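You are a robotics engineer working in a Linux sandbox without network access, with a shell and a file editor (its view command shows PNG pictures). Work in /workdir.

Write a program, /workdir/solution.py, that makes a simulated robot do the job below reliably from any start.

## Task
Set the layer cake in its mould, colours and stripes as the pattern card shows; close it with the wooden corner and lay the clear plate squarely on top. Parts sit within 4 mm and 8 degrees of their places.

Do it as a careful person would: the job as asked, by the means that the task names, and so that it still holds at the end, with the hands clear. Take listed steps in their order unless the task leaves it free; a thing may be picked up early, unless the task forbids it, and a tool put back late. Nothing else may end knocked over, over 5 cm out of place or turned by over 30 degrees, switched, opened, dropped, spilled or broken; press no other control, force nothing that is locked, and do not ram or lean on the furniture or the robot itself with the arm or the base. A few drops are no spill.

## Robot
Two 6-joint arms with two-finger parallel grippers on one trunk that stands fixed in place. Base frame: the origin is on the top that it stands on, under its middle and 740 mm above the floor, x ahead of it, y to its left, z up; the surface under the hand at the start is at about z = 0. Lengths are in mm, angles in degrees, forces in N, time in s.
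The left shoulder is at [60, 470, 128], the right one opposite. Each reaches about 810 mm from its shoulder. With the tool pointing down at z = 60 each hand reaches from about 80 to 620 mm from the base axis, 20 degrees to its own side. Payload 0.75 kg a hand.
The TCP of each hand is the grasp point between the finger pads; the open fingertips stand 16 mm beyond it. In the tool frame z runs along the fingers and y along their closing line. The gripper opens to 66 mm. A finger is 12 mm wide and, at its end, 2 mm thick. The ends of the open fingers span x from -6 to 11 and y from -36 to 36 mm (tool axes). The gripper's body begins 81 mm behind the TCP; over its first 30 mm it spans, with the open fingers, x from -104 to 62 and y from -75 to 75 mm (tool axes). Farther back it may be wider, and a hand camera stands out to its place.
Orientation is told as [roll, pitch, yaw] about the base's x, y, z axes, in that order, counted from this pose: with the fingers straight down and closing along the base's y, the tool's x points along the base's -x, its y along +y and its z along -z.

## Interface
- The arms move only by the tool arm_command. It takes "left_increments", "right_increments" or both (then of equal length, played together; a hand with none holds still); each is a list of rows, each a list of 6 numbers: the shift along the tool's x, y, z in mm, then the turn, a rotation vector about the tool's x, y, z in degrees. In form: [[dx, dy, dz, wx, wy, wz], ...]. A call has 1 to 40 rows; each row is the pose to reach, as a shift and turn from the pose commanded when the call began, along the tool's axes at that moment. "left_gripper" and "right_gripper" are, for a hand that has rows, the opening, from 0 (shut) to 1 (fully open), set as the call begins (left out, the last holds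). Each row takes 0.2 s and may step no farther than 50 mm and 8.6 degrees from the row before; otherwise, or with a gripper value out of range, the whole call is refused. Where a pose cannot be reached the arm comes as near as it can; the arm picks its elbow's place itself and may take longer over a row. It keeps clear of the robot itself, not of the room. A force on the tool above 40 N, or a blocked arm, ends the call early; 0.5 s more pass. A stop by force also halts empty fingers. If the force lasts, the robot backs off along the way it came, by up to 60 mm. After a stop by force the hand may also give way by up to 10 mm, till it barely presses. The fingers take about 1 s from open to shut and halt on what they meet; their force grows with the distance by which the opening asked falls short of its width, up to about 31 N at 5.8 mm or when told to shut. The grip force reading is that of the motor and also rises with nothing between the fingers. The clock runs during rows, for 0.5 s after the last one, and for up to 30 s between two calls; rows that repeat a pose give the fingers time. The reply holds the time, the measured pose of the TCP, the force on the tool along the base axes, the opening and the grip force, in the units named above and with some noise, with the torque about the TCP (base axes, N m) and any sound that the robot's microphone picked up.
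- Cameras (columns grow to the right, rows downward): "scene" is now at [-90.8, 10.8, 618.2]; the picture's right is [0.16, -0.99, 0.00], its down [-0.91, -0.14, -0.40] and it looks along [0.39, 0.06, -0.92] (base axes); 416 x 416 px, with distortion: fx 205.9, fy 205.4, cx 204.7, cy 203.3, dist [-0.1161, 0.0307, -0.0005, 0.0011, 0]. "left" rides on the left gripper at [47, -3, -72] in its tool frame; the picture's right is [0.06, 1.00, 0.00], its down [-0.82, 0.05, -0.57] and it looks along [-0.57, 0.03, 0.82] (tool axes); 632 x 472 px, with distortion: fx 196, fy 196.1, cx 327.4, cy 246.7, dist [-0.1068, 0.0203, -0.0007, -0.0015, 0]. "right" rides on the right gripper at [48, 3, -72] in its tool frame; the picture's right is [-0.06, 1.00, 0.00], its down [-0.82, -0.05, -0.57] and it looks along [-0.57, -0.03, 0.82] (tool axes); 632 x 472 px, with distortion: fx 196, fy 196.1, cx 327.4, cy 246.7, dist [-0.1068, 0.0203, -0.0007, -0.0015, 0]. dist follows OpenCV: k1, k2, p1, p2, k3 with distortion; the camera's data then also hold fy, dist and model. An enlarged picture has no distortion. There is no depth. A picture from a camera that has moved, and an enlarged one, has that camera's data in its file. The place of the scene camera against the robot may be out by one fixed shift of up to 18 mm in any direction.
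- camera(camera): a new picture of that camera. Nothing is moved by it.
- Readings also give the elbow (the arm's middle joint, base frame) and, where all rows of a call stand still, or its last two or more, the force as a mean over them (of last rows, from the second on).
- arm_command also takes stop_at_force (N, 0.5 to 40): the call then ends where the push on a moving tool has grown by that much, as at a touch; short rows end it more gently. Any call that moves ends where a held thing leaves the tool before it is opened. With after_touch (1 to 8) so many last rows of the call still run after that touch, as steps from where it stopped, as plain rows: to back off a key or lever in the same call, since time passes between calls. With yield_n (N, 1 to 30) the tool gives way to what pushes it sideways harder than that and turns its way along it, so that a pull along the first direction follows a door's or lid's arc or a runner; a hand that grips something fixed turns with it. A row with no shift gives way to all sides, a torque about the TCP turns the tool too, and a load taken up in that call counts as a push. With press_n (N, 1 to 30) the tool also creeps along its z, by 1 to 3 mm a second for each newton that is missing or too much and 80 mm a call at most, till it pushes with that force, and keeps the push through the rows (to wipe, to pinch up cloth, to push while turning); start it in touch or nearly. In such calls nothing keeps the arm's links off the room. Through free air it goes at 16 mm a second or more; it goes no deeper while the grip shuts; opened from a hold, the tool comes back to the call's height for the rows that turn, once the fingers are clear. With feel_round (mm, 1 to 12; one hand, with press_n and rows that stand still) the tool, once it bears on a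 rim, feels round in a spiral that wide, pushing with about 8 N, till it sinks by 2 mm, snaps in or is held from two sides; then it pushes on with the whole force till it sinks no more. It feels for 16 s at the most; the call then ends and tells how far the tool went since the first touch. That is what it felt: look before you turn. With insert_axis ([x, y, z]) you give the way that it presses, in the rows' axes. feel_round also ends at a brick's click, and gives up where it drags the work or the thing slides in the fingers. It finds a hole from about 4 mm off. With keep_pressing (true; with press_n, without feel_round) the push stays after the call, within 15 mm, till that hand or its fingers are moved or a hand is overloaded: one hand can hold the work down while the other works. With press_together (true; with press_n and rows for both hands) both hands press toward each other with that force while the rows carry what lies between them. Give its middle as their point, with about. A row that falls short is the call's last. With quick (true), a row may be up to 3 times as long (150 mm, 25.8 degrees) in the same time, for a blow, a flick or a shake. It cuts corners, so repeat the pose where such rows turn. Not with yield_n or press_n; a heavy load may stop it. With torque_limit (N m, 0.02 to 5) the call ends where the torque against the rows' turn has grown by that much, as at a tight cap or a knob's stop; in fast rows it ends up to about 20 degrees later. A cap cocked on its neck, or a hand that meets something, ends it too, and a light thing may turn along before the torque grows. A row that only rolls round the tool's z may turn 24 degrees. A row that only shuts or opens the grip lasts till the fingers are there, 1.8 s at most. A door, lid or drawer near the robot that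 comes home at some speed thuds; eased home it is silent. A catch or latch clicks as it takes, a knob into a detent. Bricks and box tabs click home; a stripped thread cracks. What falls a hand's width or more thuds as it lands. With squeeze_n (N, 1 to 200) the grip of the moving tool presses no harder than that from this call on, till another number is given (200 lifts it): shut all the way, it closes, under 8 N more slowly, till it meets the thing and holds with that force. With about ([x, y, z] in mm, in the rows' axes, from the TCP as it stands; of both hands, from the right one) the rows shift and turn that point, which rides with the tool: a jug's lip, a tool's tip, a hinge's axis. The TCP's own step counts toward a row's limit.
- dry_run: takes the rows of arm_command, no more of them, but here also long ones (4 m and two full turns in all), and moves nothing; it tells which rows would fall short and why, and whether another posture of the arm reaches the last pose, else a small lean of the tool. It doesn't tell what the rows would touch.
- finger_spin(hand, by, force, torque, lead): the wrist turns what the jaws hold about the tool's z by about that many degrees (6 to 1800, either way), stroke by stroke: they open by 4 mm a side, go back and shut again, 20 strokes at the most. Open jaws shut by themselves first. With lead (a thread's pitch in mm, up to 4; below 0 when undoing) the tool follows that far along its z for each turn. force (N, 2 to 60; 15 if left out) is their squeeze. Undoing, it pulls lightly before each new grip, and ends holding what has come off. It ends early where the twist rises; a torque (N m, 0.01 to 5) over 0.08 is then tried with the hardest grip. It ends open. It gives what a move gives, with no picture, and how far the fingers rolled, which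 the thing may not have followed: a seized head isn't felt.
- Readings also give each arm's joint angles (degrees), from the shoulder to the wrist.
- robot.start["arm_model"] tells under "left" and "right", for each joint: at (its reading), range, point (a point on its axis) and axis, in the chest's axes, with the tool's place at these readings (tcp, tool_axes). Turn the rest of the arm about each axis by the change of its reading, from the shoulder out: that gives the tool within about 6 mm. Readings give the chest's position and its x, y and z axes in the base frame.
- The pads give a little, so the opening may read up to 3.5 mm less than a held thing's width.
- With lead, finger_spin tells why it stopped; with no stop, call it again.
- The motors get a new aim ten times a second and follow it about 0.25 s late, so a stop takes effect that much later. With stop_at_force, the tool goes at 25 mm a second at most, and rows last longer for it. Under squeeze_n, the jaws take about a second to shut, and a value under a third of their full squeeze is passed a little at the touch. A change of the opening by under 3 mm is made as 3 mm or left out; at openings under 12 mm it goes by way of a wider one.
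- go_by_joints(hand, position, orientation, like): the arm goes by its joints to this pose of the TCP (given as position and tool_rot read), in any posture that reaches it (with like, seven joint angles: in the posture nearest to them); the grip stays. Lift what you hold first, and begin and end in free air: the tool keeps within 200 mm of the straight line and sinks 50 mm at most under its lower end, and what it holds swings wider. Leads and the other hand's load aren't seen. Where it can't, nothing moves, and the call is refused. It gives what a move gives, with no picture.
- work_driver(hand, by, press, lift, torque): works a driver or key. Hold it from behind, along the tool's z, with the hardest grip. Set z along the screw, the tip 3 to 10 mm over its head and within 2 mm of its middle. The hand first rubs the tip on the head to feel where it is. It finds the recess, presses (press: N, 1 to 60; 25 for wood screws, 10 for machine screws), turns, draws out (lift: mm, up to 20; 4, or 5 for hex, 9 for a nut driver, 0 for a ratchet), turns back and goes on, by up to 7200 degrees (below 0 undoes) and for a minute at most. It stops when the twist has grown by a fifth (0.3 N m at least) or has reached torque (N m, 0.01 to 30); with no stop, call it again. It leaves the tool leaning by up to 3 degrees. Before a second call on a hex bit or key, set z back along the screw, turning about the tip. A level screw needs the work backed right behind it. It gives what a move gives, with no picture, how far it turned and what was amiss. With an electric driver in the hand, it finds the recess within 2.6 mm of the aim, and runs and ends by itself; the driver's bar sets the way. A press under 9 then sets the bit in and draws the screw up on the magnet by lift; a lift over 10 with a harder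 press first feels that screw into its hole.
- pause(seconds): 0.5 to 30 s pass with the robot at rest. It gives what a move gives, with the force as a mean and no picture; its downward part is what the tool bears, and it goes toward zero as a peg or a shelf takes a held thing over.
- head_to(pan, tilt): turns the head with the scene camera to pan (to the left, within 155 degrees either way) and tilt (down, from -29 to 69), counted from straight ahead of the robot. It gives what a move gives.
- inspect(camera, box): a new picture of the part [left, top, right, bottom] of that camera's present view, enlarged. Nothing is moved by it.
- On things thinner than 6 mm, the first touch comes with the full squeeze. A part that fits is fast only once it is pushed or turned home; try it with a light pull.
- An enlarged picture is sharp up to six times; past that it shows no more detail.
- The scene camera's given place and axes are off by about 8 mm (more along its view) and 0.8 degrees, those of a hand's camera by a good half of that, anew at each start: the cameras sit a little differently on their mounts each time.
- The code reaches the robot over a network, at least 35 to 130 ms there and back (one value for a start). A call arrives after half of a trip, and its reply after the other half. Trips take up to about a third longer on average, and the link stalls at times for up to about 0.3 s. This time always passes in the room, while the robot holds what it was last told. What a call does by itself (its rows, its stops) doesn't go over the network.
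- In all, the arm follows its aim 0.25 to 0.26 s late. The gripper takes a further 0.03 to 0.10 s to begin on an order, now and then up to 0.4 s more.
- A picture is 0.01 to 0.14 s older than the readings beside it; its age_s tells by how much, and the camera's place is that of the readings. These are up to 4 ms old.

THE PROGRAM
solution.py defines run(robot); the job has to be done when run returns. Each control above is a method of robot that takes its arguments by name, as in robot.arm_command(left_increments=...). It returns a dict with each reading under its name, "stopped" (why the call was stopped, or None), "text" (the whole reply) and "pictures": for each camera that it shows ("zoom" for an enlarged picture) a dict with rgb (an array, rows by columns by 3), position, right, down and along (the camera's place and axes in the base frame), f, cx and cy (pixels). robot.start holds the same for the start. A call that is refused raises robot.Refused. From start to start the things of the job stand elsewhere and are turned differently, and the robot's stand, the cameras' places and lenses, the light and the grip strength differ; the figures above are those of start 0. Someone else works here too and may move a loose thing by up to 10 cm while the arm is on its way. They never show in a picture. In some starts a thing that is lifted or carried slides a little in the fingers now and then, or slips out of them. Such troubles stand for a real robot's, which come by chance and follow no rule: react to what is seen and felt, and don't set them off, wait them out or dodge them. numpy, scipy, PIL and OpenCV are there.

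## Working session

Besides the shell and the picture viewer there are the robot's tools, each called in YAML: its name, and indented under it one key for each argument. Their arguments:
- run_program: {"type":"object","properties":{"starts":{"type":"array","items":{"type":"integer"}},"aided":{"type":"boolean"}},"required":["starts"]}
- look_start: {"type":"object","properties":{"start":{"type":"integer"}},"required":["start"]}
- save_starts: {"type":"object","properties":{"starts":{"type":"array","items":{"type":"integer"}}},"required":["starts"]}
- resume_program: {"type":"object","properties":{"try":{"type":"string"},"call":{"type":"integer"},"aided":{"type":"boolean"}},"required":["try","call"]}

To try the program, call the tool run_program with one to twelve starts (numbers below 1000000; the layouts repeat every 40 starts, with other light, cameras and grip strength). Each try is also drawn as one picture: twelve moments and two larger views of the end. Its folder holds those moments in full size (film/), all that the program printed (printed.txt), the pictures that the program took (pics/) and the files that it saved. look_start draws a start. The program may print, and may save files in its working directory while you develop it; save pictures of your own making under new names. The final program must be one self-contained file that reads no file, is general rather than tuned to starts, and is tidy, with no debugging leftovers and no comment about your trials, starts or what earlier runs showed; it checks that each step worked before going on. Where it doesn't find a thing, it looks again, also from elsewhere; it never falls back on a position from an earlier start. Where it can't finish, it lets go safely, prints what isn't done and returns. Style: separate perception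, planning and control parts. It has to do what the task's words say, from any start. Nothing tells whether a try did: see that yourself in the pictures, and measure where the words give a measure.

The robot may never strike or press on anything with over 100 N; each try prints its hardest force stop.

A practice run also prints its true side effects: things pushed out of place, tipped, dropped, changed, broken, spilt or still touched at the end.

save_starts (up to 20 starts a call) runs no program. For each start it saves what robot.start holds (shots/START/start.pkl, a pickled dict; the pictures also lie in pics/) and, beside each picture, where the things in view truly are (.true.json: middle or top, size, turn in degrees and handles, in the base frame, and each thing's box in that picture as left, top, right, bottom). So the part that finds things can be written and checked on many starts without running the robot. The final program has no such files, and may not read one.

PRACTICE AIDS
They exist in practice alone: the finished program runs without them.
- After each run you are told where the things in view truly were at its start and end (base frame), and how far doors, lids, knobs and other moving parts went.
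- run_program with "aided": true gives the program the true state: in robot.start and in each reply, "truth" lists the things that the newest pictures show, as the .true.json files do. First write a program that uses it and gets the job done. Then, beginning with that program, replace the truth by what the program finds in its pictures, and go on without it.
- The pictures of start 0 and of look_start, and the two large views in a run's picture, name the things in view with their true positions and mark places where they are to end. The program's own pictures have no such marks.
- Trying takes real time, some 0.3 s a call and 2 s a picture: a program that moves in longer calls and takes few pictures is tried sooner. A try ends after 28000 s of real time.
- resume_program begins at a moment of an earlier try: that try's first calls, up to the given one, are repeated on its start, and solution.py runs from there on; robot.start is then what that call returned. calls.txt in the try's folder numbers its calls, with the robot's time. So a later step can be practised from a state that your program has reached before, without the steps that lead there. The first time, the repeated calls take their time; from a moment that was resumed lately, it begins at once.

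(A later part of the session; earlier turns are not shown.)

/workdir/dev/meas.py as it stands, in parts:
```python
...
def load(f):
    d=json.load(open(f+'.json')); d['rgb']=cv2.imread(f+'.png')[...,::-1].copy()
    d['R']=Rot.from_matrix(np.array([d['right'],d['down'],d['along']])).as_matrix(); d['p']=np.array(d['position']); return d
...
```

```bash
cd /workdir && cat src/30_fit.py src/40_models.py
```

```text
# ----------------------------------------------------------------------------------------------
# Perception, part 1: shapes, and fitting their edges to a picture
# ----------------------------------------------------------------------------------------------

class Solid:
    """A convex piece of a thing. Its paint is a colour, or a function of points on it."""

    def __init__(self, corners, paint):
        self.corners = np.array(corners, float)
        self.planes = np.unique(ConvexHull(self.corners).equations.round(5), axis=0)
        self.paint = paint


def box_corners(low, high):
    return [(x, y, z) for x in (low[0], high[0]) for y in (low[1], high[1]) for z in (low[2], high[2])]


def outline(ring, bottom, top):
    """The edges of an upright prism."""
    edges = []
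    for a, b in zip(ring, ring[1:] + ring[:1]):
        edges += [((*a, top), (*b, top)), ((*a, bottom), (*b, bottom)), ((*a, bottom), (*a, top))]
    return edges


def square(half_x, half_y):
    return [(-half_x, -half_y), (half_x, -half_y), (half_x, half_y), (-half_x, half_y)]


class Body:
    """A rigid thing: its solids, the edges to be looked for, and its pose as far as it is known."""

    def __init__(self, pose, solids, edges=()):
        self.pose = pose
        self.solids = solids
        self.edges = np.array(edges, float).reshape(-1, 2, 3)
        self.match = 0.0
        self.seen = 0

    @property
    def place(self):
        return self.pose[:3, 3]

    def corners(self):
        return apply(self.pose, np.vstack([solid.corners for solid in self.solids]))


def camera_pose(picture):
    pose = shift(*picture["position"])
    axes = np.array([picture["right"], picture["down"], picture["along"]]).T
    pose[:3, :3] = Rotation.from_matrix(axes).as_matrix()
    return pose


def opponent(rgb):
    """Colour as (half the brightness, red against green, yellow against blue)."""
    return np.asarray(rgb, np.float32) @ np.float32([[0.17, 0.7, 0.35], [0.17, -0.7, 0.35], [0.17, 0, -0.7]])


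class View:
    """A picture without distortion; read is where its camera is said to be, pose where it is."""

    def __init__(self, picture, gain=1.0):
        self.rgb = picture["rgb"].astype(np.float32) * np.float32(gain)
        self.colour = opponent(self.rgb)
        self.size = np.array(self.rgb.shape[1::-1])
        self.f = picture["f"]
        self.centre = np.array([picture["cx"], picture["cy"]])
        self.read = camera_pose(picture)
        self.pose = self.read.copy()
        self.doubt = None

    def project(self, points):
        local = apply(inv(self.pose), points)
        return local[..., :2] / np.maximum(local[..., 2:], 1e-3) * self.f + self.centre

    def rays(self, pixels):
        pixels = np.asarray(pixels, float)
        local = np.concatenate([(pixels - self.centre) / self.f, np.ones_like(pixels[..., :1])], -1)
        return local @ self.pose[:3, :3].T

    def on_level(self, pixels, z):
        rays = self.rays(pixels)
        return self.pose[:3, 3] + rays * (z - self.pose[2, 3]) / rays[..., 2:]

    def inside(self, pixels, margin=0.0):
        return ((pixels >= margin) & (pixels <= self.size - 1 - margin)).all(-1)

    def pick(self, image, pixels):
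        """Values of an image at pixels given as rows by columns by 2."""
        return cv2.remap(image, pixels.astype(np.float32), None, cv2.INTER_LINEAR, borderMode=cv2.BORDER_REPLICATE)


def render(view, bodies, pixels):
    """What each pixel should show: depth, colour and the number of the body (-1: the table)."""
    rays = view.rays(pixels)
    depth = np.full(len(rays), np.inf)
    colour = np.tile(np.array(TABLE, float), (len(rays), 1))
    owner = np.full(len(rays), -1)
    for number, body in enumerate(bodies):
        origin = apply(inv(body.pose), view.pose[:3, 3])
        for solid in body.solids:
            outer = view.project(apply(body.pose, solid.corners))
            near = np.flatnonzero(((pixels >= outer.min(0)) & (pixels <= outer.max(0))).all(1))
            if not near.size:
                continue
            local = rays[near] @ body.pose[:3, :3]
            slope = local @ solid.planes[:, :3].T
            slope[slope == 0] = 1e-12
            reach = -(solid.planes[:, :3] @ origin + solid.planes[:, 3]) / slope
            entering = np.where(slope < 0, reach, -np.inf)
            first = entering.max(1)
            hit = (first > 0) & (first < np.where(slope > 0, reach, np.inf).min(1)) & (first < depth[near])
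            upward = solid.planes[entering[hit].argmax(1), :3] @ body.pose[2, :3]
            paint = solid.paint(origin + local[hit] * first[hit, None]) if callable(solid.paint) else solid.paint
            depth[near[hit]] = first[hit]
            colour[near[hit]] = np.asarray(paint) * (0.62 + 0.38 * upward[:, None])
            owner[near[hit]] = number
    return depth, colour, owner


class Marks:
    """Points on the visible edges of bodies, each with the change of colour expected across it."""

    def __init__(self, view, bodies, others=(), spacing=6.0):
        owner, local, along = [], [], []
        for number, body in enumerate(bodies):
            ends = view.project(apply(body.pose, body.edges))
            for (a, b), length in zip(body.edges, np.linalg.norm(ends[:, 1] - ends[:, 0], axis=1)):
                count = int(np.clip(length / spacing, 1, 60))
                local.append(a + np.outer((np.arange(count) + 0.5) / count, b - a))
                along.append(np.tile((b - a) / norm(b - a), (count, 1)))
                owner += [number] * count
        self.bodies = bodies
        self.owner, self.local, self.along = np.array(owner), np.vstack(local), np.vstack(along)
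        self.change = np.zeros_like(self.local)
        self.keep(view.inside(self.locate(view)[1], 4))
        points, pixels, normals = self.locate(view)
        across = np.array([-3.0, -1.0, 1.0, 3.0])
        probes = (pixels[:, None] + across[:, None] * normals[:, None]).reshape(-1, 2)
        everything = list(bodies) + list(others)
        depth, colour, owner = render(view, everything, probes)
        depth, colour, owner = depth.reshape(-1, 4), opponent(colour).reshape(-1, 4, 3), owner.reshape(-1, 4)
        own_depth = apply(inv(view.pose), points)[:, 2]
        slack = 0.4 + 2.5 * own_depth / view.f
        in_front = depth[:, 1:3] < (own_depth - slack)[:, None]
        mine = owner[:, 1:3] == self.owner[:, None]
        hidden = in_front.all(1) | (in_front & ~mine).any(1) | ~mine.any(1)
        clean = np.abs(colour[:, [0, 3]] - colour[:, [1, 2]]).max((1, 2)) < 6
        self.change = colour[:, 2] - colour[:, 1]
        self.keep(~hidden & clean & (np.linalg.norm(self.change, axis=1) > 12))

    def keep(self, chosen):
        self.owner, self.local = self.owner[chosen], self.local[chosen]
        self.along, self.change = self.along[chosen], self.change[chosen]

    def locate(self, view):
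        """The marks in space and in the picture, and the picture's normals to their edges."""
        poses = np.array([body.pose for body in self.bodies])[self.owner]
        points = np.einsum("nij,nj->ni", poses[:, :3, :3], self.local) + poses[:, :3, 3]
        pixels = view.project(points)
        tangent = view.project(points + 0.05 * np.einsum("nij,nj->ni", poses[:, :3, :3], self.along)) - pixels
        tangent /= np.linalg.norm(tangent, axis=1, keepdims=True) + 1e-12
        return points, pixels, tangent[:, ::-1] * [-1, 1]

    def measure(self, view, reach):
        """Where the picture has each edge, within reach pixels, and how clearly (0 to 1)."""
        _, pixels, normals = self.locate(view)
        offsets = np.arange(-reach - 4, reach + 4.1, 0.5)
        line = pixels[:, None] + offsets[:, None] * normals[:, None]
        tangent = (normals[:, ::-1] * [1, -1])[:, None]
        profile = sum(view.pick(view.colour, line + k * tangent) for k in (-1.5, 0, 1.5)) / 3
        contrast = np.linalg.norm(self.change, axis=1)
        signal = np.einsum("nsc,nc->ns", profile, self.change / contrast[:, None])
        slope = gaussian_filter1d(signal, 2.0, axis=1, order=1) * 7 / contrast[:, None]
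        peaks = (slope >= np.roll(slope, 1, 1)) & (slope > np.roll(slope, -1, 1)) & (np.abs(offsets) <= reach)
        worth = np.minimum(slope, 0.9) * (1 - 0.5 * (offsets / reach) ** 2) * peaks
        best = np.clip(worth.argmax(1), 1, len(offsets) - 2)
        rows = np.arange(len(best))
        before, top, after = slope[rows, best - 1], slope[rows, best], slope[rows, best + 1]
        offset = offsets[best] + 0.25 * (before - after) / np.minimum(before - 2 * top + after, -1e-6)
        clear = (worth[rows, best] > 0) * np.clip((top - 0.15) / 0.3, 0, 1) * np.minimum(contrast / 40, 1)
        return pixels + np.clip(offset, -reach, reach)[:, None] * normals, normals, clear


def fit(view, play, camera_play=0.0, others=(), reaches=(8, 5, 3, 2.5), edge_doubt=1.0):
    """Moves the camera and the bodies, the keys of play, so that their edges meet the picture's.

    Each play is the doubt of a pose beforehand: three shifts and three turns, zero where fixed.
    Each body's match becomes the share of its expected edges that were found.
    """
    bodies = list(play)
    doubt = np.concatenate([np.broadcast_to(p, 6) for p in [camera_play, *play.values()]]).astype(float)
    starts = [thing.pose.copy() for thing in [view, *bodies]]
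    state = np.zeros(len(doubt))
    for body in bodies:
        body.match, body.seen = 0.0, 0
    for reach in reaches:
        marks = Marks(view, bodies, others)
        if len(marks.owner) < 6:
            return
        found, normals, clear = marks.measure(view, reach)
        rows = np.arange(len(found))
        for scale in (reach / 2, reach / 3, reach / 4):
            points, pixels, _ = marks.locate(view)
            miss = ((found - pixels) * normals).sum(1)
            local = apply(inv(view.pose), points)
            pull = np.c_[normals, -(normals * local[:, :2]).sum(1) / local[:, 2]] * view.f / local[:, 2:]
            pull = pull @ view.pose[:3, :3].T
            pivots = np.array([body.place for body in bodies])[marks.owner]
            jacobian = np.zeros((len(rows), len(bodies) + 1, 6))
            jacobian[:, 0] = -np.c_[pull, np.cross(points - view.pose[:3, 3], pull) * RAD]
            jacobian[rows, marks.owner + 1] = np.c_[pull, np.cross(points - pivots, pull) * RAD]
            jacobian = jacobian.reshape(len(rows), -1) * doubt
            weight = clear / (1 + (miss / scale) ** 2) ** 2 / edge_doubt ** 2
            information = jacobian.T @ (jacobian * weight[:, None]) + np.eye(len(doubt))
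            state += np.linalg.solve(information, jacobian.T @ (weight * miss) - state)
            for thing, start, step in zip([view, *bodies], starts, (state * doubt).reshape(-1, 6)):
                thing.pose = nudged(start, step)
    view.doubt = np.linalg.inv(information)[:6, :6] * np.outer(doubt[:6], doubt[:6])
    met = (np.abs(((found - marks.locate(view)[1]) * normals).sum(1)) < 1.2) & (clear > 0.1)
    for number, body in enumerate(bodies):
        body.seen = int((marks.owner == number).sum())
        body.match = float(met[marks.owner == number].mean()) if body.seen else 0.0


def search(view, bodies, span, yaws=(0.0,), others=(), cells=12):
    """The level motion of the bodies, all together, that best lays their edges on the picture's.

    It tries shifts of up to span and the given turns, and returns (score from 0 to 1, motion).
    """
    marks = Marks(view, bodies, others)
    if len(marks.owner) < 6:
        return 0.0, np.eye(4)
    marks.keep(np.linspace(0, len(marks.owner) - 1, min(len(marks.owner), 220)).astype(int))
    points, _, normals = marks.locate(view)
    middle = points.mean(0)
    pitch = span / cells
    blur = max(1.0, 0.7 * pitch * view.f / apply(inv(view.pose), middle)[2])
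    smooth = cv2.GaussianBlur(view.colour, (0, 0), blur)
    grid = np.mgrid[-cells:cells + 1, -cells:cells + 1, 0:1].reshape(3, -1).T * pitch
    change = marks.change / (marks.change ** 2).sum(1, keepdims=True)
    best = (-1.0, None)
    for yaw in yaws:
        spin = shift(*middle) @ turn(z=yaw) @ shift(*-middle)
        pixels = view.project(apply(spin, points)[None] + grid[:, None])
        rise = view.pick(smooth, pixels + blur * normals) - view.pick(smooth, pixels - blur * normals)
        score = (np.clip((rise * change).sum(2) / 0.45, -0.5, 1) * view.inside(pixels)).mean(1)
        if score.max() > best[0]:
            best = float(score.max()), shift(*grid[score.argmax()]) @ spin
    return best


def block_body(pose, colour):
    """A block stands on its origin; its stripes run along its x."""
    half = BLOCK / 2

    def paint(points):
        across = np.abs(points[:, 1:2])
        return np.where((across > STRIPE_FROM) & (across < STRIPE_TO), CREAM, CAKE[colour])

    edges = outline(square(half, half), 0, BLOCK_HEIGHT)
    for y in (-STRIPE_TO, -STRIPE_FROM, STRIPE_FROM, STRIPE_TO):
        path = [(-half, y, 0), (-half, y, BLOCK_HEIGHT), (half, y, BLOCK_HEIGHT), (half, y, 0)]
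        edges += zip(path, path[1:])
    body = Body(pose, [Solid(box_corners((-half, -half, 0), (half, half, BLOCK_HEIGHT)), paint)], edges)
    body.colour = colour
    return body


def mould_body(pose):
    inner, outer, end = WALL_INSIDE, WALL_OUTSIDE, -WALL_END
    solids = [Solid(box_corners((-SLAB_HALF, -SLAB_HALF, SLAB_FOOT), (SLAB_HALF, SLAB_HALF, FLOOR)), WHITE),
              Solid(box_corners((inner, end, FLOOR), (outer, outer, WALL_TOP)), WOOD),
              Solid(box_corners((end, inner, FLOOR), (outer, outer, WALL_TOP)), WOOD)]
    ring = [(inner, inner), (inner, end), (outer, end), (outer, outer), (end, outer), (end, inner)]
    edges = outline(ring, FLOOR, WALL_TOP) + outline(square(SLAB_HALF, SLAB_HALF), SLAB_FOOT, FLOOR - 0.3)
    return Body(pose, solids, edges)


def corner_body(pose):
    """The wooden corner has its origin at the foot of its inner angle and its legs along x and y."""
    out, end = -LEG_WIDTH, LEG_LENGTH
    solids = [Solid(box_corners((out, out, 0), (end, 0, LEG_HEIGHT)), WOOD),
              Solid(box_corners((out, out, 0), (0, end, LEG_HEIGHT)), WOOD)]
    ring = [(0, 0), (end, 0), (end, out), (out, out), (out, end), (0, end)]
    return Body(pose, solids, outline(ring, 0, LEG_HEIGHT))


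def fingers_body(pose, gap):
    """The fingers have the tool's axes and their origin midway between their tips."""
    solids, edges = [], []
    for side in (-1, 1):
        def point(near, outer, back):
            x = 5 + 0.2 * back if near else -5 - 0.367 * back
            return x, side * (gap / 2 + (1.65 + 0.435 * back if outer else 0.1 * back)), -back

        solids.append(Solid([point(n, o, b) for n in (0, 1) for o in (0, 1) for b in (0, 60)], BLACK))
        solids.append(Solid(box_corners((-28, side * (gap / 2 + 4), -62), (28, side * (gap / 2 + 26), -52)), BLACK))
        edges += [(point(1, 1, 0), point(1, 1, 25)), (point(1, 0, 0), point(0, 0, 0)),
                  (point(0, 0, 0), point(0, 0, 30)), (point(1, 0, 0), point(1, 1, 0))]
    return Body(pose, solids, edges)
```

```bash
cd /workdir && cat dev/lib.py dev/mont.py dev/kin.py; cat solution.py
```

```text
import glob, json, pickle, sys, os
for _f in sorted(glob.glob('/workdir/src/*.py')):
    exec(compile(open(_f).read(),_f,'exec'))
np.set_printoptions(suppress=True,linewidth=200,precision=2)
sys.path.insert(0,'/workdir/dev')
from mont import mont
def loadpic(f):
    f=f.replace('.png',''); d=json.load(open(f+'.json')); d['rgb']=cv2.imread(f+'.png')[...,::-1].copy(); return d
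def overlay(view,bodies,others=(),k=1):
    im=np.clip(view.rgb[...,::-1],0,255).astype(np.uint8); im=cv2.resize(im,None,fx=k,fy=k,interpolation=cv2.INTER_CUBIC) if k!=1 else im.copy()
    m=Marks(view,bodies,others)
    if len(m.owner)==0: return im
    f,n,c=m.measure(view,2.5); p=m.locate(view)[1]; e=abs(((f-p)*n).sum(1))
    for u,a,b in zip(p,e,c):
        cv2.circle(im,tuple(int(round(v)) for v in (u+.5)*k-.5),1,(255,0,255) if b<=.1 else (0,255,0) if a<.6 else (0,255,255) if a<1.2 else (0,0,255),-1)
    return im
def plot(panels,out,cols,w=310,h=260):
    ims=[]
    for title,series in panels:
        im=np.full((h,w,3),255,np.uint8); series=[np.asarray(s,float) for s in series]
        ys=np.concatenate([s if s.ndim==1 else s[:,1] for s in series]); lo,hi=ys.min(),ys.max()+1e-9
        xs=np.concatenate([np.arange(len(s)) if s.ndim==1 else s[:,0] for s in series]); xl,xh=xs.min(),xs.max()+1e-9
        for s,c in zip(series,[(200,80,0),(0,0,220),(0,150,0),(0,140,220),(150,0,150),(0,0,0)]*3):
            x,y=(np.arange(len(s)),s) if s.ndim==1 else s.T
            p=np.c_[10+(x-xl)/(xh-xl)*(w-20),h-15-(y-lo)/(hi-lo)*(h-40)].astype(np.int32)
            if s.ndim==1: cv2.polylines(im,[p],False,c,1,cv2.LINE_AA)
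            for u in p: cv2.circle(im,tuple(u.tolist()),2,c,-1)
        cv2.putText(im,f'{title} y[{lo:.2f},{hi:.2f}] x[{xl:.1f},{xh:.1f}]',(4,14),0,.42,(0,0,0),1,cv2.LINE_AA); cv2.rectangle(im,(0,0),(w-1,h-1),(150,150,150))
        ims.append(im)
    mont(ims,out,cols,1)
import sys, cv2, numpy as np
def mont(files, out, cols=3, scale=1.0):
    ims=[cv2.imread(f) if isinstance(f,str) else f for f in files]
    ims=[cv2.resize(i,None,fx=scale,fy=scale,interpolation=cv2.INTER_CUBIC if scale>1 else cv2.INTER_AREA) for i in ims]
    h=max(i.shape[0] for i in ims); w=max(i.shape[1] for i in ims)
    rows=(len(ims)+cols-1)//cols
    M=np.zeros((rows*h,cols*w,3),np.uint8)
    for k,i in enumerate(ims):
        M[(k//cols)*h:(k//cols)*h+i.shape[0],(k%cols)*w:(k%cols)*w+i.shape[1]]=i
    cv2.imwrite(out,M)
if __name__=='__main__':
    mont(sys.argv[4:],sys.argv[1],int(sys.argv[2]),float(sys.argv[3]))
import numpy as np, pickle
from scipy.spatial.transform import Rotation as Rot
R0=np.diag([-1.,1,-1])
def rpy(r,p,y): return Rot.from_euler('xyz',[r,p,y],degrees=True).as_matrix()@R0
J=[0,1,3,4,5,6]
class Kin:
    def __init__(s,m):
        s.at=np.array(m['at'])[J]; s.pt=np.array(m['point'])[J]+[0,0,128]; s.ax=np.array(m['axis'])[J]; s.ax/=np.linalg.norm(s.ax,axis=1)[:,None]
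        s.tcp=np.array(m['tcp'])+[0,0,128]; s.R=Rot.from_matrix(np.array(m['tool_axes']).T).as_matrix()
    def fk(s,q):
        R=np.eye(3); t=np.zeros(3); A=[];P=[]
        for a,p,d in zip(s.ax,s.pt,q-s.at):
            A.append(R@a); P.append(R@p+t)
            r=Rot.from_rotvec(a*np.radians(d)).as_matrix(); t=t+R@(p-r@p); R=R@r
        p=R@s.tcp+t; A=np.array(A); P=np.array(P)
        return p,R@s.R,np.r_[np.cross(A,p-P).T*np.pi/180,A.T]
    def ik(s,p,R,q):
        q=np.array(q,float)
        for _ in range(15):
            a,b,Jm=s.fk(q); e=np.r_[p-a,Rot.from_matrix(R@b.T).as_rotvec(degrees=True)]
            q=q+np.clip(np.linalg.solve(Jm,e),-10,10)
        return q
import numpy as np, pickle
from scipy.spatial.transform import Rotation as Rot
R0=np.diag([-1.,1,-1])
def rpy(r,p,y): return Rot.from_euler('xyz',[r,p,y],degrees=True).as_matrix()@R0
J=[0,1,3,4,5,6]
class Kin:
    def __init__(s,m):
        s.at=np.array(m['at'])[J]; s.pt=np.array(m['point'])[J]+[0,0,128]; s.ax=np.array(m['axis'])[J]; s.ax/=np.linalg.norm(s.ax,axis=1)[:,None]
        s.tcp=np.array(m['tcp'])+[0,0,128]; s.R=Rot.from_matrix(np.array(m['tool_axes']).T).as_matrix()
    def fk(s,q):
        R=np.eye(3); t=np.zeros(3); A=[];P=[]
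        for a,p,d in zip(s.ax,s.pt,q-s.at):
            A.append(R@a); P.append(R@p+t)
            r=Rot.from_rotvec(a*np.radians(d)).as_matrix(); t=t+R@(p-r@p); R=R@r
        p=R@s.tcp+t; A=np.array(A); P=np.array(P)
        return p,R@s.R,np.r_[np.cross(A,p-P).T*np.pi/180,A.T]
    def ik(s,p,R,q):
        q=np.array(q,float)
        for _ in range(15):
            a,b,Jm=s.fk(q); e=np.r_[p-a,Rot.from_matrix(R@b.T).as_rotvec(degrees=True)]
            q=q+np.clip(np.linalg.solve(Jm,e),-10,10)
        return q
def run(robot):
    np.set_printoptions(suppress=True,precision=2,linewidth=200)
    s='right'; P=np.array([220.,-30,150]); 
    r=robot.go_by_joints(hand='left',position=[200,300,200],orientation=[0,0,0],like=robot.start['left_joint angles'])
    r=robot.go_by_joints(hand=s,position=P.tolist(),orientation=[0,0,0],like=robot.start[s+'_joint angles'])
    d=np.array([-8,14,4.,2,-2,0])
    def cmd(rows,**k): return robot.arm_command(right_increments=[[float(v) for v in x] for x in rows],**k)
    def st(r): return np.r_[np.array(r['right_position'])-P,r['right_tool_rot']]
    def rep(name,f,n=10):
        t=robot.pause(seconds=.5)['clock']; o=[]
        for k in range(n): r=f(); o.append(st(r))
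        o=np.array(o); print(name,'mean',o.mean(0),'sd',o.std(0),'dsd',np.diff(o,axis=0).std(0),'t',round((r['clock']-t)/n,1))
    z=np.zeros(6)
    rep('out-back',lambda:cmd([d/2,d,d,d*2/3,d/3,z]))
    rep('out-back hold',lambda:cmd([d/2,d,d,d*2/3,d/3,z,z,z,z,z,z]))
    rep('out-back slow',lambda:cmd([d/2,d,d]+[d*k/10 for k in (6,4,3,2,1.5,1,.5,0)]))
    rep('out-back stopforce',lambda:cmd([d/2,d,d,d*2/3,d/3,z],stop_at_force=39))
    rep('zero',lambda:cmd([z]))
    rep('zero x8',lambda:cmd([z]*8))
    def gj():
        cmd([d/2,d]); return robot.go_by_joints(hand=s,position=P.tolist(),orientation=[0,0,0],like=r['right_joint angles'])
    rep('joints',gj)
    rep('joints zero',lambda:robot.go_by_joints(hand=s,position=P.tolist(),orientation=[0,0,0],like=r['right_joint angles']))
    rep('other hand',lambda:robot.arm_command(left_increments=[[0]*6]))
    for g in (40,37,33,30,33,36,30): 
        t=r['clock']; r=cmd([z],right_gripper=g/66); print(g,r['right_finger_gap'],st(r),round(r['clock']-t,1))
    print(robot.dry_run(right_increments=[[0,200,0,0,0,0]])['text'])
    print(robot.dry_run(right_increments=[[0,20,0,0,0,0]]))
```

View /workdir/start0/pics/000_scene.png

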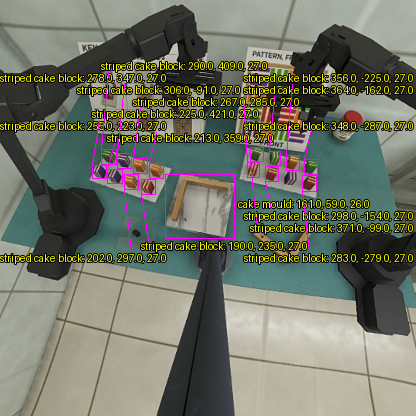

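```bash
cd /workdir && ls runs/004_start1/pics runs/005_start2/pics runs/004_start1 && python dev/mont.py view/a.png 3 1 runs/004_start1/pics/001*.png runs/004_start1/pics/006*.png runs/004_start1/pics/007*.png runs/004_start1/pics/008*.png runs/004_start1/pics/009*.png runs/004_start1/pics/010*.png; cat shots/1/pics/000_scene.true.json | head -c 1500; cat dev/e4.py
```

```text
runs/004_start1:
calls.txt
film
film.png
pics
printed.txt
solution.py

runs/004_start1/pics:
000_left.json
000_left.png
000_right.json
000_right.png
000_scene.json
000_scene.png
001_zoom.json
001_zoom.png
002_zoom.json
002_zoom.png
003_zoom.json
003_zoom.png
004_zoom.json
004_zoom.png
005_zoom.json
005_zoom.png
006_zoom.json
006_zoom.png
007_zoom.json
007_zoom.png
008_zoom.json
008_zoom.png
009_zoom.json
009_zoom.png
010_zoom.json
010_zoom.png
011_zoom.json
011_zoom.png

runs/005_start2/pics:
000_left.json
000_left.png
000_right.json
000_right.png
000_scene.json
000_scene.png
004_right.json
004_right.png
005_zoom.json
005_zoom.png
007_right.json
007_right.png
008_zoom.json
008_zoom.png
010_right.json
010_right.png
011_zoom.json
011_zoom.png
014_right.json
014_right.png
015_zoom.json
015_zoom.png
017_right.json
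017_right.png
018_zoom.json
018_zoom.png
022_zoom.json
022_zoom.png
024_zoom.json
024_zoom.png
027_zoom.json
027_zoom.png
029_zoom.json
029_zoom.png
031_zoom.json
031_zoom.png
{"time_s": 0.0, "things": [{"name": "cake mould", "centre": [255.0, -71.0, 26.0], "size": [180.0, 180.0, 52.0], "yaw": -98.0, "tilt": 0, "foot_top_z": [0.0, 52.0], "box": [178, 192, 232, 239]}, {"name": "striped cake block", "centre": [261.0, 266.0, 27.0], "size": [27.0, 27.0, 40.0], "yaw": -6.0, "tilt": 0, "foot_top_z": [7.0, 47.0], "box": [103, 216, 117, 228]}, {"name": "striped cake block", "centre": [287.0, -439.0, 27.0], "size": [27.0, 27.0, 40.0], "yaw": -106.0, "tilt": 0, "foot_top_z": [7.0, 47.0], "box": [292, 189, 304, 201]}, {"name": "striped cake block", "centre": [299.0, 129.0, 27.0], "size": [27.0, 27.0, 40.0], "yaw": -104.0, "tilt": 0, "foot_top_z": [7.0, 47.0], "box": [143, 202, 154, 214]}, {"name": "striped cake block", "centre": [274.0, 328.0, 27.0], "size": [27.0, 27.0, 40.0], "yaw": -3.0, "tilt": 0, "foot_top_z": [7.0, 47.0], "box": [87, 214, 101, 227]}, {"name": "striped cake block", "centre": [312.0, 191.0, 27.0], "size": [27.0, 27.0, 40.0], "yaw": -99.0, "tilt": 0, "foot_top_z": [7.0, 47.0], "box": [126, 201, 138, 213]}, {"name": "striped cake block", "centre": [272.0, -298.0, 27.0], "size": [27.0, 27.0, 40.0], "yaw": -115.0, "tilt": 0, "foot_top_z": [7.0, 47.0], "box": [259, 196, 270, 209]}, {"name": "striped cake block", "centre": [234.0, 143.0, 27.0], "size": [27.0, 27.0, 40.0], "yaw": -8.0, "tilt": 0, "foot_top_z": [7.0, 47.0], "box": [138, 219, 150, 231]}, {"name": "striped cake block", "centre": [333.0, -322.0, 27.0], "size": [27.0, 27.0, 40.0], "ydef run(robot):
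    np.set_printoptions(suppress=True,precision=2,linewidth=200)
    s='right'; P=np.array([220.,-30,150]); 
    r=robot.go_by_joints(hand='left',position=[200,300,200],orientation=[0,0,0],like=robot.start['left_joint angles'])
    r=robot.go_by_joints(hand=s,position=P.tolist(),orientation=[0,0,0],like=robot.start[s+'_joint angles'])
    d=np.array([-8,14,4.,2,-2,0])
    def cmd(rows,**k): return robot.arm_command(right_increments=[[float(v) for v in x] for x in rows],**k)
    def st(r): return np.r_[np.array(r['right_position'])-P,r['right_tool_rot']]
    def rep(name,f,n=10):
        t=robot.pause(seconds=.5)['clock']; o=[]
        for k in range(n): r=f(); o.append(st(r))
        o=np.array(o); print(name,'mean',o.mean(0),'sd',o.std(0),'dsd',np.diff(o,axis=0).std(0),'t',round((r['clock']-t)/n,1))
    z=np.zeros(6)
    rep('out-back',lambda:cmd([d/2,d,d,d*2/3,d/3,z]))
    rep('out-back hold',lambda:cmd([d/2,d,d,d*2/3,d/3,z,z,z,z,z,z]))
    rep('out-back slow',lambda:cmd([d/2,d,d]+[d*k/10 for k in (6,4,3,2,1.5,1,.5,0)]))
    rep('out-back stopforce',lambda:cmd([d/2,d,d,d*2/3,d/3,z],stop_at_force=39))
    rep('zero',lambda:cmd([z]))
    rep('zero x8',lambda:cmd([z]*8))
    def gj():
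        cmd([d/2,d]); return robot.go_by_joints(hand=s,position=P.tolist(),orientation=[0,0,0],like=r['right_joint angles'])
    rep('joints',gj)
    rep('joints zero',lambda:robot.go_by_joints(hand=s,position=P.tolist(),orientation=[0,0,0],like=r['right_joint angles']))
    rep('other hand',lambda:robot.arm_command(left_increments=[[0]*6]))
    for g in (40,37,33,30,33,36,30): 
        t=r['clock']; r=cmd([z],right_gripper=g/66); print(g,r['right_finger_gap'],st(r),round(r['clock']-t,1))
    print(robot.dry_run(right_increments=[[0,200,0,0,0,0]])['text'])
    print(robot.dry_run(right_increments=[[0,20,0,0,0,0]]))
```

View /workdir/view/a.png

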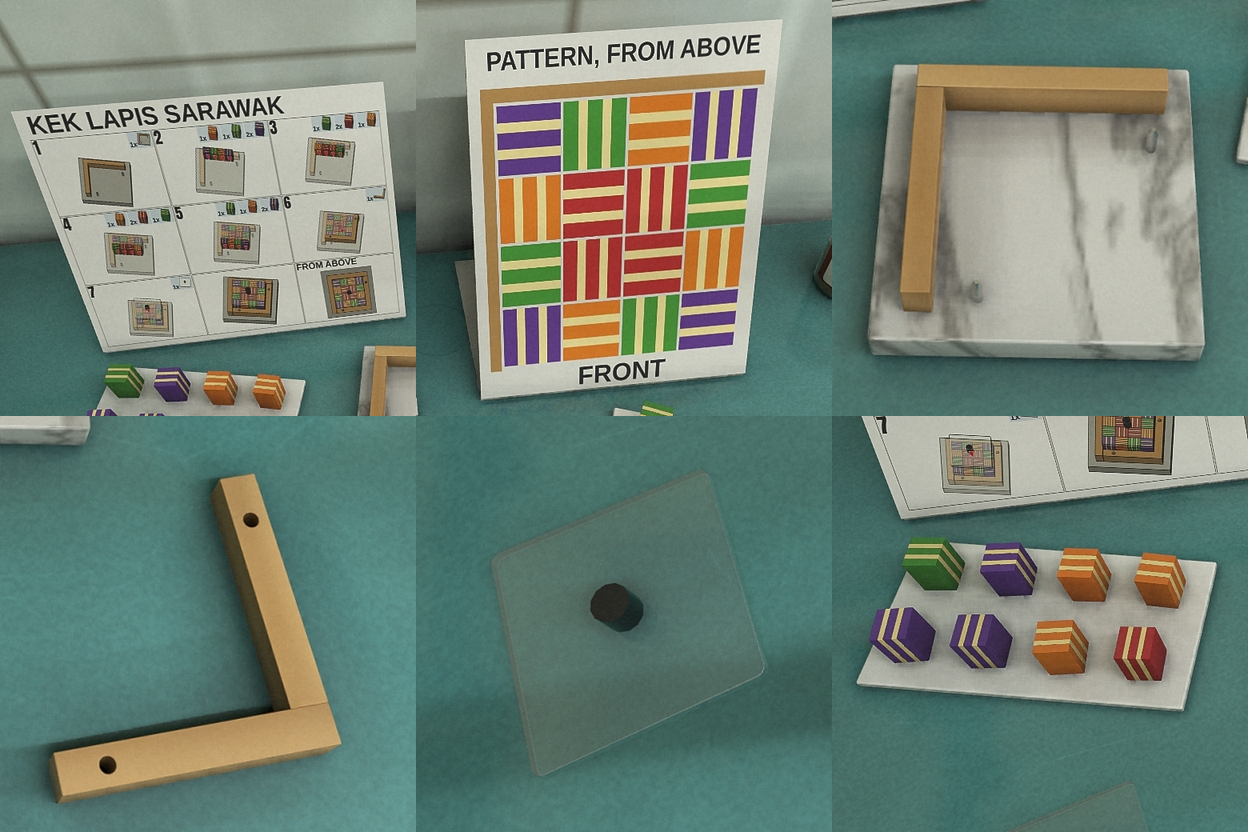

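```bash
cd /workdir && python - <<'E'
import pickle,json,numpy as np
d=pickle.load(open('shots/3/start.pkl','rb'))
for k,v in d.items():
    if k=='pictures':
        for c,p in v.items(): print(c,{a:b for a,b in p.items() if a!='rgb'})
    elif k=='arm_model': print(json.dumps(v))
    elif k=='text': pass
    else: print(k,v)
E
cat runs/005_start2/pics/005_zoom.json; echo; cat runs/004_start1/pics/007_zoom.json; cat dev/a7.py; cat runs/009_start3/printed.txt
```

```text
stopped None
clock 0.0
left_position [344.7, 72.0, 220.6]
left_tool_rot [0.7, 0.5, -0.3]
left_force [0.2, 1.1, -0.3]
left_wrist_torque [-0.02, -0.01, -0.02]
left_finger_gap 65.9
left_grasp_force 0.0
left_joint angles [54.4, 29.3, 0.0, 49.2, 0.0, 102.5, 54.0]
left_elbow [175.9, 307.9, 360.0]
right_position [347.1, -230.1, 222.3]
right_tool_rot [-0.4, 0.8, 0.2]
right_force [-0.5, 0.6, 0.2]
right_wrist_torque [0.02, -0.02, -0.01]
right_finger_gap 65.9
right_grasp_force 0.1
right_joint angles [39.8, 3.4, 0.0, 86.9, 0.2, 90.5, 39.5]
right_elbow [118.9, -421.0, 424.0]
chest position [-0.1, -0.0, 128.1]
chest axes [[1.0, 0.0, 0.0], [0.0, 1.0, 0.0], [0.0, 0.0, 1.0]]
head pan, tilt [6.1, 63.1]
scene {'position': array([-84.5,   8. , 622.7]), 'right': array([ 0.1055, -0.9944,  0.    ]), 'down': array([-0.8865, -0.094 , -0.4531]), 'along': array([ 0.4505,  0.0478, -0.8915]), 'f': 191.9, 'cx': 204.7, 'cy': 203.3, 'fy': 191.5, 'dist': array([-0.1161,  0.0307, -0.0005,  0.0011,  0.    ]), 'model': 'radial', 'age_s': 0.044}
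right {'position': array([ 300.5, -226.7,  294.6]), 'right': array([ 0.0566,  0.9984, -0.0062]), 'down': array([ 0.8242, -0.0432,  0.5646]), 'along': array([ 0.5635, -0.0371, -0.8253]), 'f': 196.0, 'cx': 327.4, 'cy': 246.7, 'fy': 196.1, 'dist': array([-0.1068,  0.0203, -0.0007, -0.0015,  0.    ]), 'model': 'radial', 'age_s': 0.045}
left {'position': array([298.1,  68. , 293.5]), 'right': array([-0.053 ,  0.9985,  0.0157]), 'down': array([0.822 , 0.0346, 0.5685]), 'along': array([ 0.567 ,  0.043 , -0.8226]), 'f': 196.0, 'cx': 327.4, 'cy': 246.7, 'fy': 196.1, 'dist': array([-0.1068,  0.0203, -0.0007, -0.0015,  0.    ]), 'model': 'radial', 'age_s': 0.042}
{"left": {"at": [54.42, 29.31, 0.0, 49.17, 0.03, 102.47, 54.05], "range": [[-175.0, 175.0], [-104.0, 70.0], [0.0, 0.0], [2.0, 178.0], [-175.0, 175.0], [-105.0, 126.0], [-175.0, 175.0]], "point": [[60.0, 470.0, -48.0], [60.0, 470.0, 0.0], [60.0, 470.0, 0.0], [175.7, 308.3, 232.5], [289.7, 148.9, 272.4], [346.7, 69.2, 292.4], [345.6, 70.6, 187.7]], "axis": [[0.0, 0.0, -1.0], [0.8133, 0.5818, 0.0], [0.0, 0.0, 0.0], [0.8133, 0.5818, 0.0], [-0.5701, 0.797, -0.1997], [0.8134, 0.5817, -0.0006], [0.0101, -0.0131, 0.9999]], "slides": [false, false, false, false, false, false, false], "tcp": [344.7, 71.8, 92.7], "tool_axes": [[-0.9999, 0.0058, 0.0094], [0.0059, 0.9999, 0.0131], [-0.0093, 0.0131, -0.9999]]}, "right": {"at": [39.78, 3.41, 0.0, 86.95, 0.2, 90.54, 39.5], "range": [[-175.0, 175.0], [-104.0, 70.0], [0.0, 0.0], [2.0, 178.0], [-175.0, 175.0], [-105.0, 126.0], [-175.0, 175.0]], "point": [[60.0, -470.0, -48.0], [60.0, -470.0, 0.0], [60.0, -470.0, 0.0], [119.4, -420.6, 296.0], [273.1, -292.6, 294.7], [349.9, -228.6, 294.1], [348.4, -229.4, 189.4]], "axis": [[0.0, 0.0, 1.0], [-0.6398, 0.7685, 0.0], [0.0, 0.0, 0.0], [-0.6398, 0.7685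, 0.0], [0.7685, 0.6398, -0.0062], [-0.6398, 0.7685, 0.0034], [-0.0142, -0.0074, -0.9999]], "slides": [false, false, false, false, false, false, false], "tcp": [347.2, -230.1, 94.4], "tool_axes": [[-0.9999, -0.004, 0.0134], [-0.0041, 1.0, -0.0073], [-0.0134, -0.0074, -0.9999]]}}
{"position": [121.9, -0.1, 239.1], "right": [0.0553, 0.9982, -0.0222], "down": [0.8197, -0.0327, 0.5719], "along": [0.5702, -0.0498, -0.82], "f": 316.1, "cx": 278.7, "cy": 321.8, "age_s": 0.044}
{"position": [-77.0, -10.5, 629.5], "right": [-0.1262, -0.992, 0.0], "down": [-0.8432, 0.1072, -0.5268], "along": [0.5226, -0.0665, -0.85], "f": 1237.8, "cx": 206.1, "cy": 133.8, "age_s": 0.123}exec(open('/workdir/dev/lib.py').read())
from kin import rpy
def undist(p,f=None):
    K=np.array([[p['f'],0,p['cx']],[0,p['fy'],p['cy']],[0,0,1]]); K2=K.copy(); K2[1,1]=p['f']
    q=dict(p); q['rgb']=cv2.undistort(p['rgb'],K,np.array(p['dist']),None,K2); return q
E0=[]
for i in range(40):
    st=pickle.load(open(f'shots/{i}/start.pkl','rb')); o=[]
    for s in ('left','right'):
        T=shift(*st[s+'_position']); T[:3,:3]=rpy(*st[s+'_tool_rot'])
        v=View(undist(st['pictures'][s])); 
        dark=(cv2.GaussianBlur(v.rgb.max(2),(0,0),.7)<70)
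        best=None
        for dx in (-2,4,10):
          for dy in (-6,0,6):
            b=fingers_body(T@shift(dx,dy,16),st[s+'_finger_gap']); fit(v,{b:[5,5,5,.5,.5,.5]},reaches=(8,5,3,2.5))
            if best is None or b.match*b.seen>best.match*best.seen: best=b
        e=step_between(np.eye(4),inv(T)@best.pose); E0.append(np.r_[e,best.match])
    sc=st['pictures']['scene']['rgb'].astype(np.float32)
    y=sc.min(2); m=y>np.percentile(y,97)
    if i%4==0: print(i,E0[-2],E0[-1],sc[m].mean(0).round(0))
E0=np.array(E0); ok=E0[:,6]>.6; print(ok.mean(),E0[ok].mean(0),E0[ok].std(0),E0[ok].min(0),E0[ok].max(0))
out-back mean [ -0.53   0.02 -15.86  -2.15   0.53  -0.01] sd [0.2  0.33 0.37 0.05 0.11 0.05] dsd [0.32 0.52 0.61 0.09 0.13 0.07] t 1.8
out-back hold mean [ -0.92  -0.21 -16.03  -2.11   0.61   0.06] sd [0.32 0.52 0.22 0.07 0.08 0.11] dsd [0.52 0.87 0.29 0.12 0.15 0.19] t 2.8
out-back slow mean [ -0.44  -0.11 -16.11  -2.07   0.52   0.21] sd [0.39 0.48 0.42 0.13 0.12 0.08] dsd [0.53 0.56 0.66 0.21 0.18 0.14] t 2.8
out-back stopforce mean [ -0.77   0.01 -16.01  -2.16   0.53   0.06] sd [0.2  0.35 0.29 0.08 0.11 0.09] dsd [0.3  0.4  0.52 0.08 0.12 0.12] t 2.1
zero mean [ -0.82  -0.57 -15.52  -1.97   0.8    0.1 ] sd [0.04 0.11 0.23 0.05 0.   0.  ] dsd [0.03 0.06 0.04 0.03 0.   0.  ] t 0.8
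zero x8 mean [ -0.73  -0.92 -13.56  -1.72   0.73   0.1 ] sd [0.1  0.12 0.71 0.1  0.05 0.  ] dsd [0.08 0.13 0.07 0.05 0.03 0.  ] t 2.2
joints mean [ -0.26   0.29 -15.47  -2.09   0.53  -0.07] sd [0.37 0.2  0.25 0.09 0.16 0.1 ] dsd [0.46 0.23 0.42 0.13 0.24 0.13] t 1.9
joints zero mean [ -1.04  -0.49 -15.45  -2.1    0.5   -0.1 ] sd [0.07 0.28 0.29 0.04 0.   0.  ] dsd [0.04 0.12 0.   0.04 0.   0.  ] t 0.8
other hand mean [ -0.94  -0.88 -14.45  -1.96   0.42  -0.12] sd [0.05 0.04 0.29 0.05 0.04 0.04] dsd [0.03 0.03 0.   0.03 0.03 0.03] t 0.8
40 40.0 [ -1.2  -0.6 -14.1  -1.7   0.7  -0.1] 166.9
37 37.0 [ -1.1  -0.7 -14.   -1.7   0.7  -0.1] 0.8
33 33.0 [ -1.   -0.8 -13.9  -1.7   0.6  -0.1] 0.9
30 30.0 [ -0.8  -1.  -13.6  -1.7   0.6  -0.1] 1.3
33 33.0 [ -0.7  -1.1 -13.4  -1.7   0.5  -0.1] 1.3
36 36.0 [ -1.1  -1.  -13.3  -1.7   0.6   0. ] 1.2
30 30.0 [ -0.9  -1.1 -13.2  -1.7   0.6   0. ] 0.8
right hand would fall short: row 1 (row 1: the arm is stretched; short by 100.0 mm and 0.0 degrees; no clear posture reaches the last pose from here)
{'stopped': None, 'text': 'every row is in reach', 'every row is in reach': '', 'pictures': {}}
```

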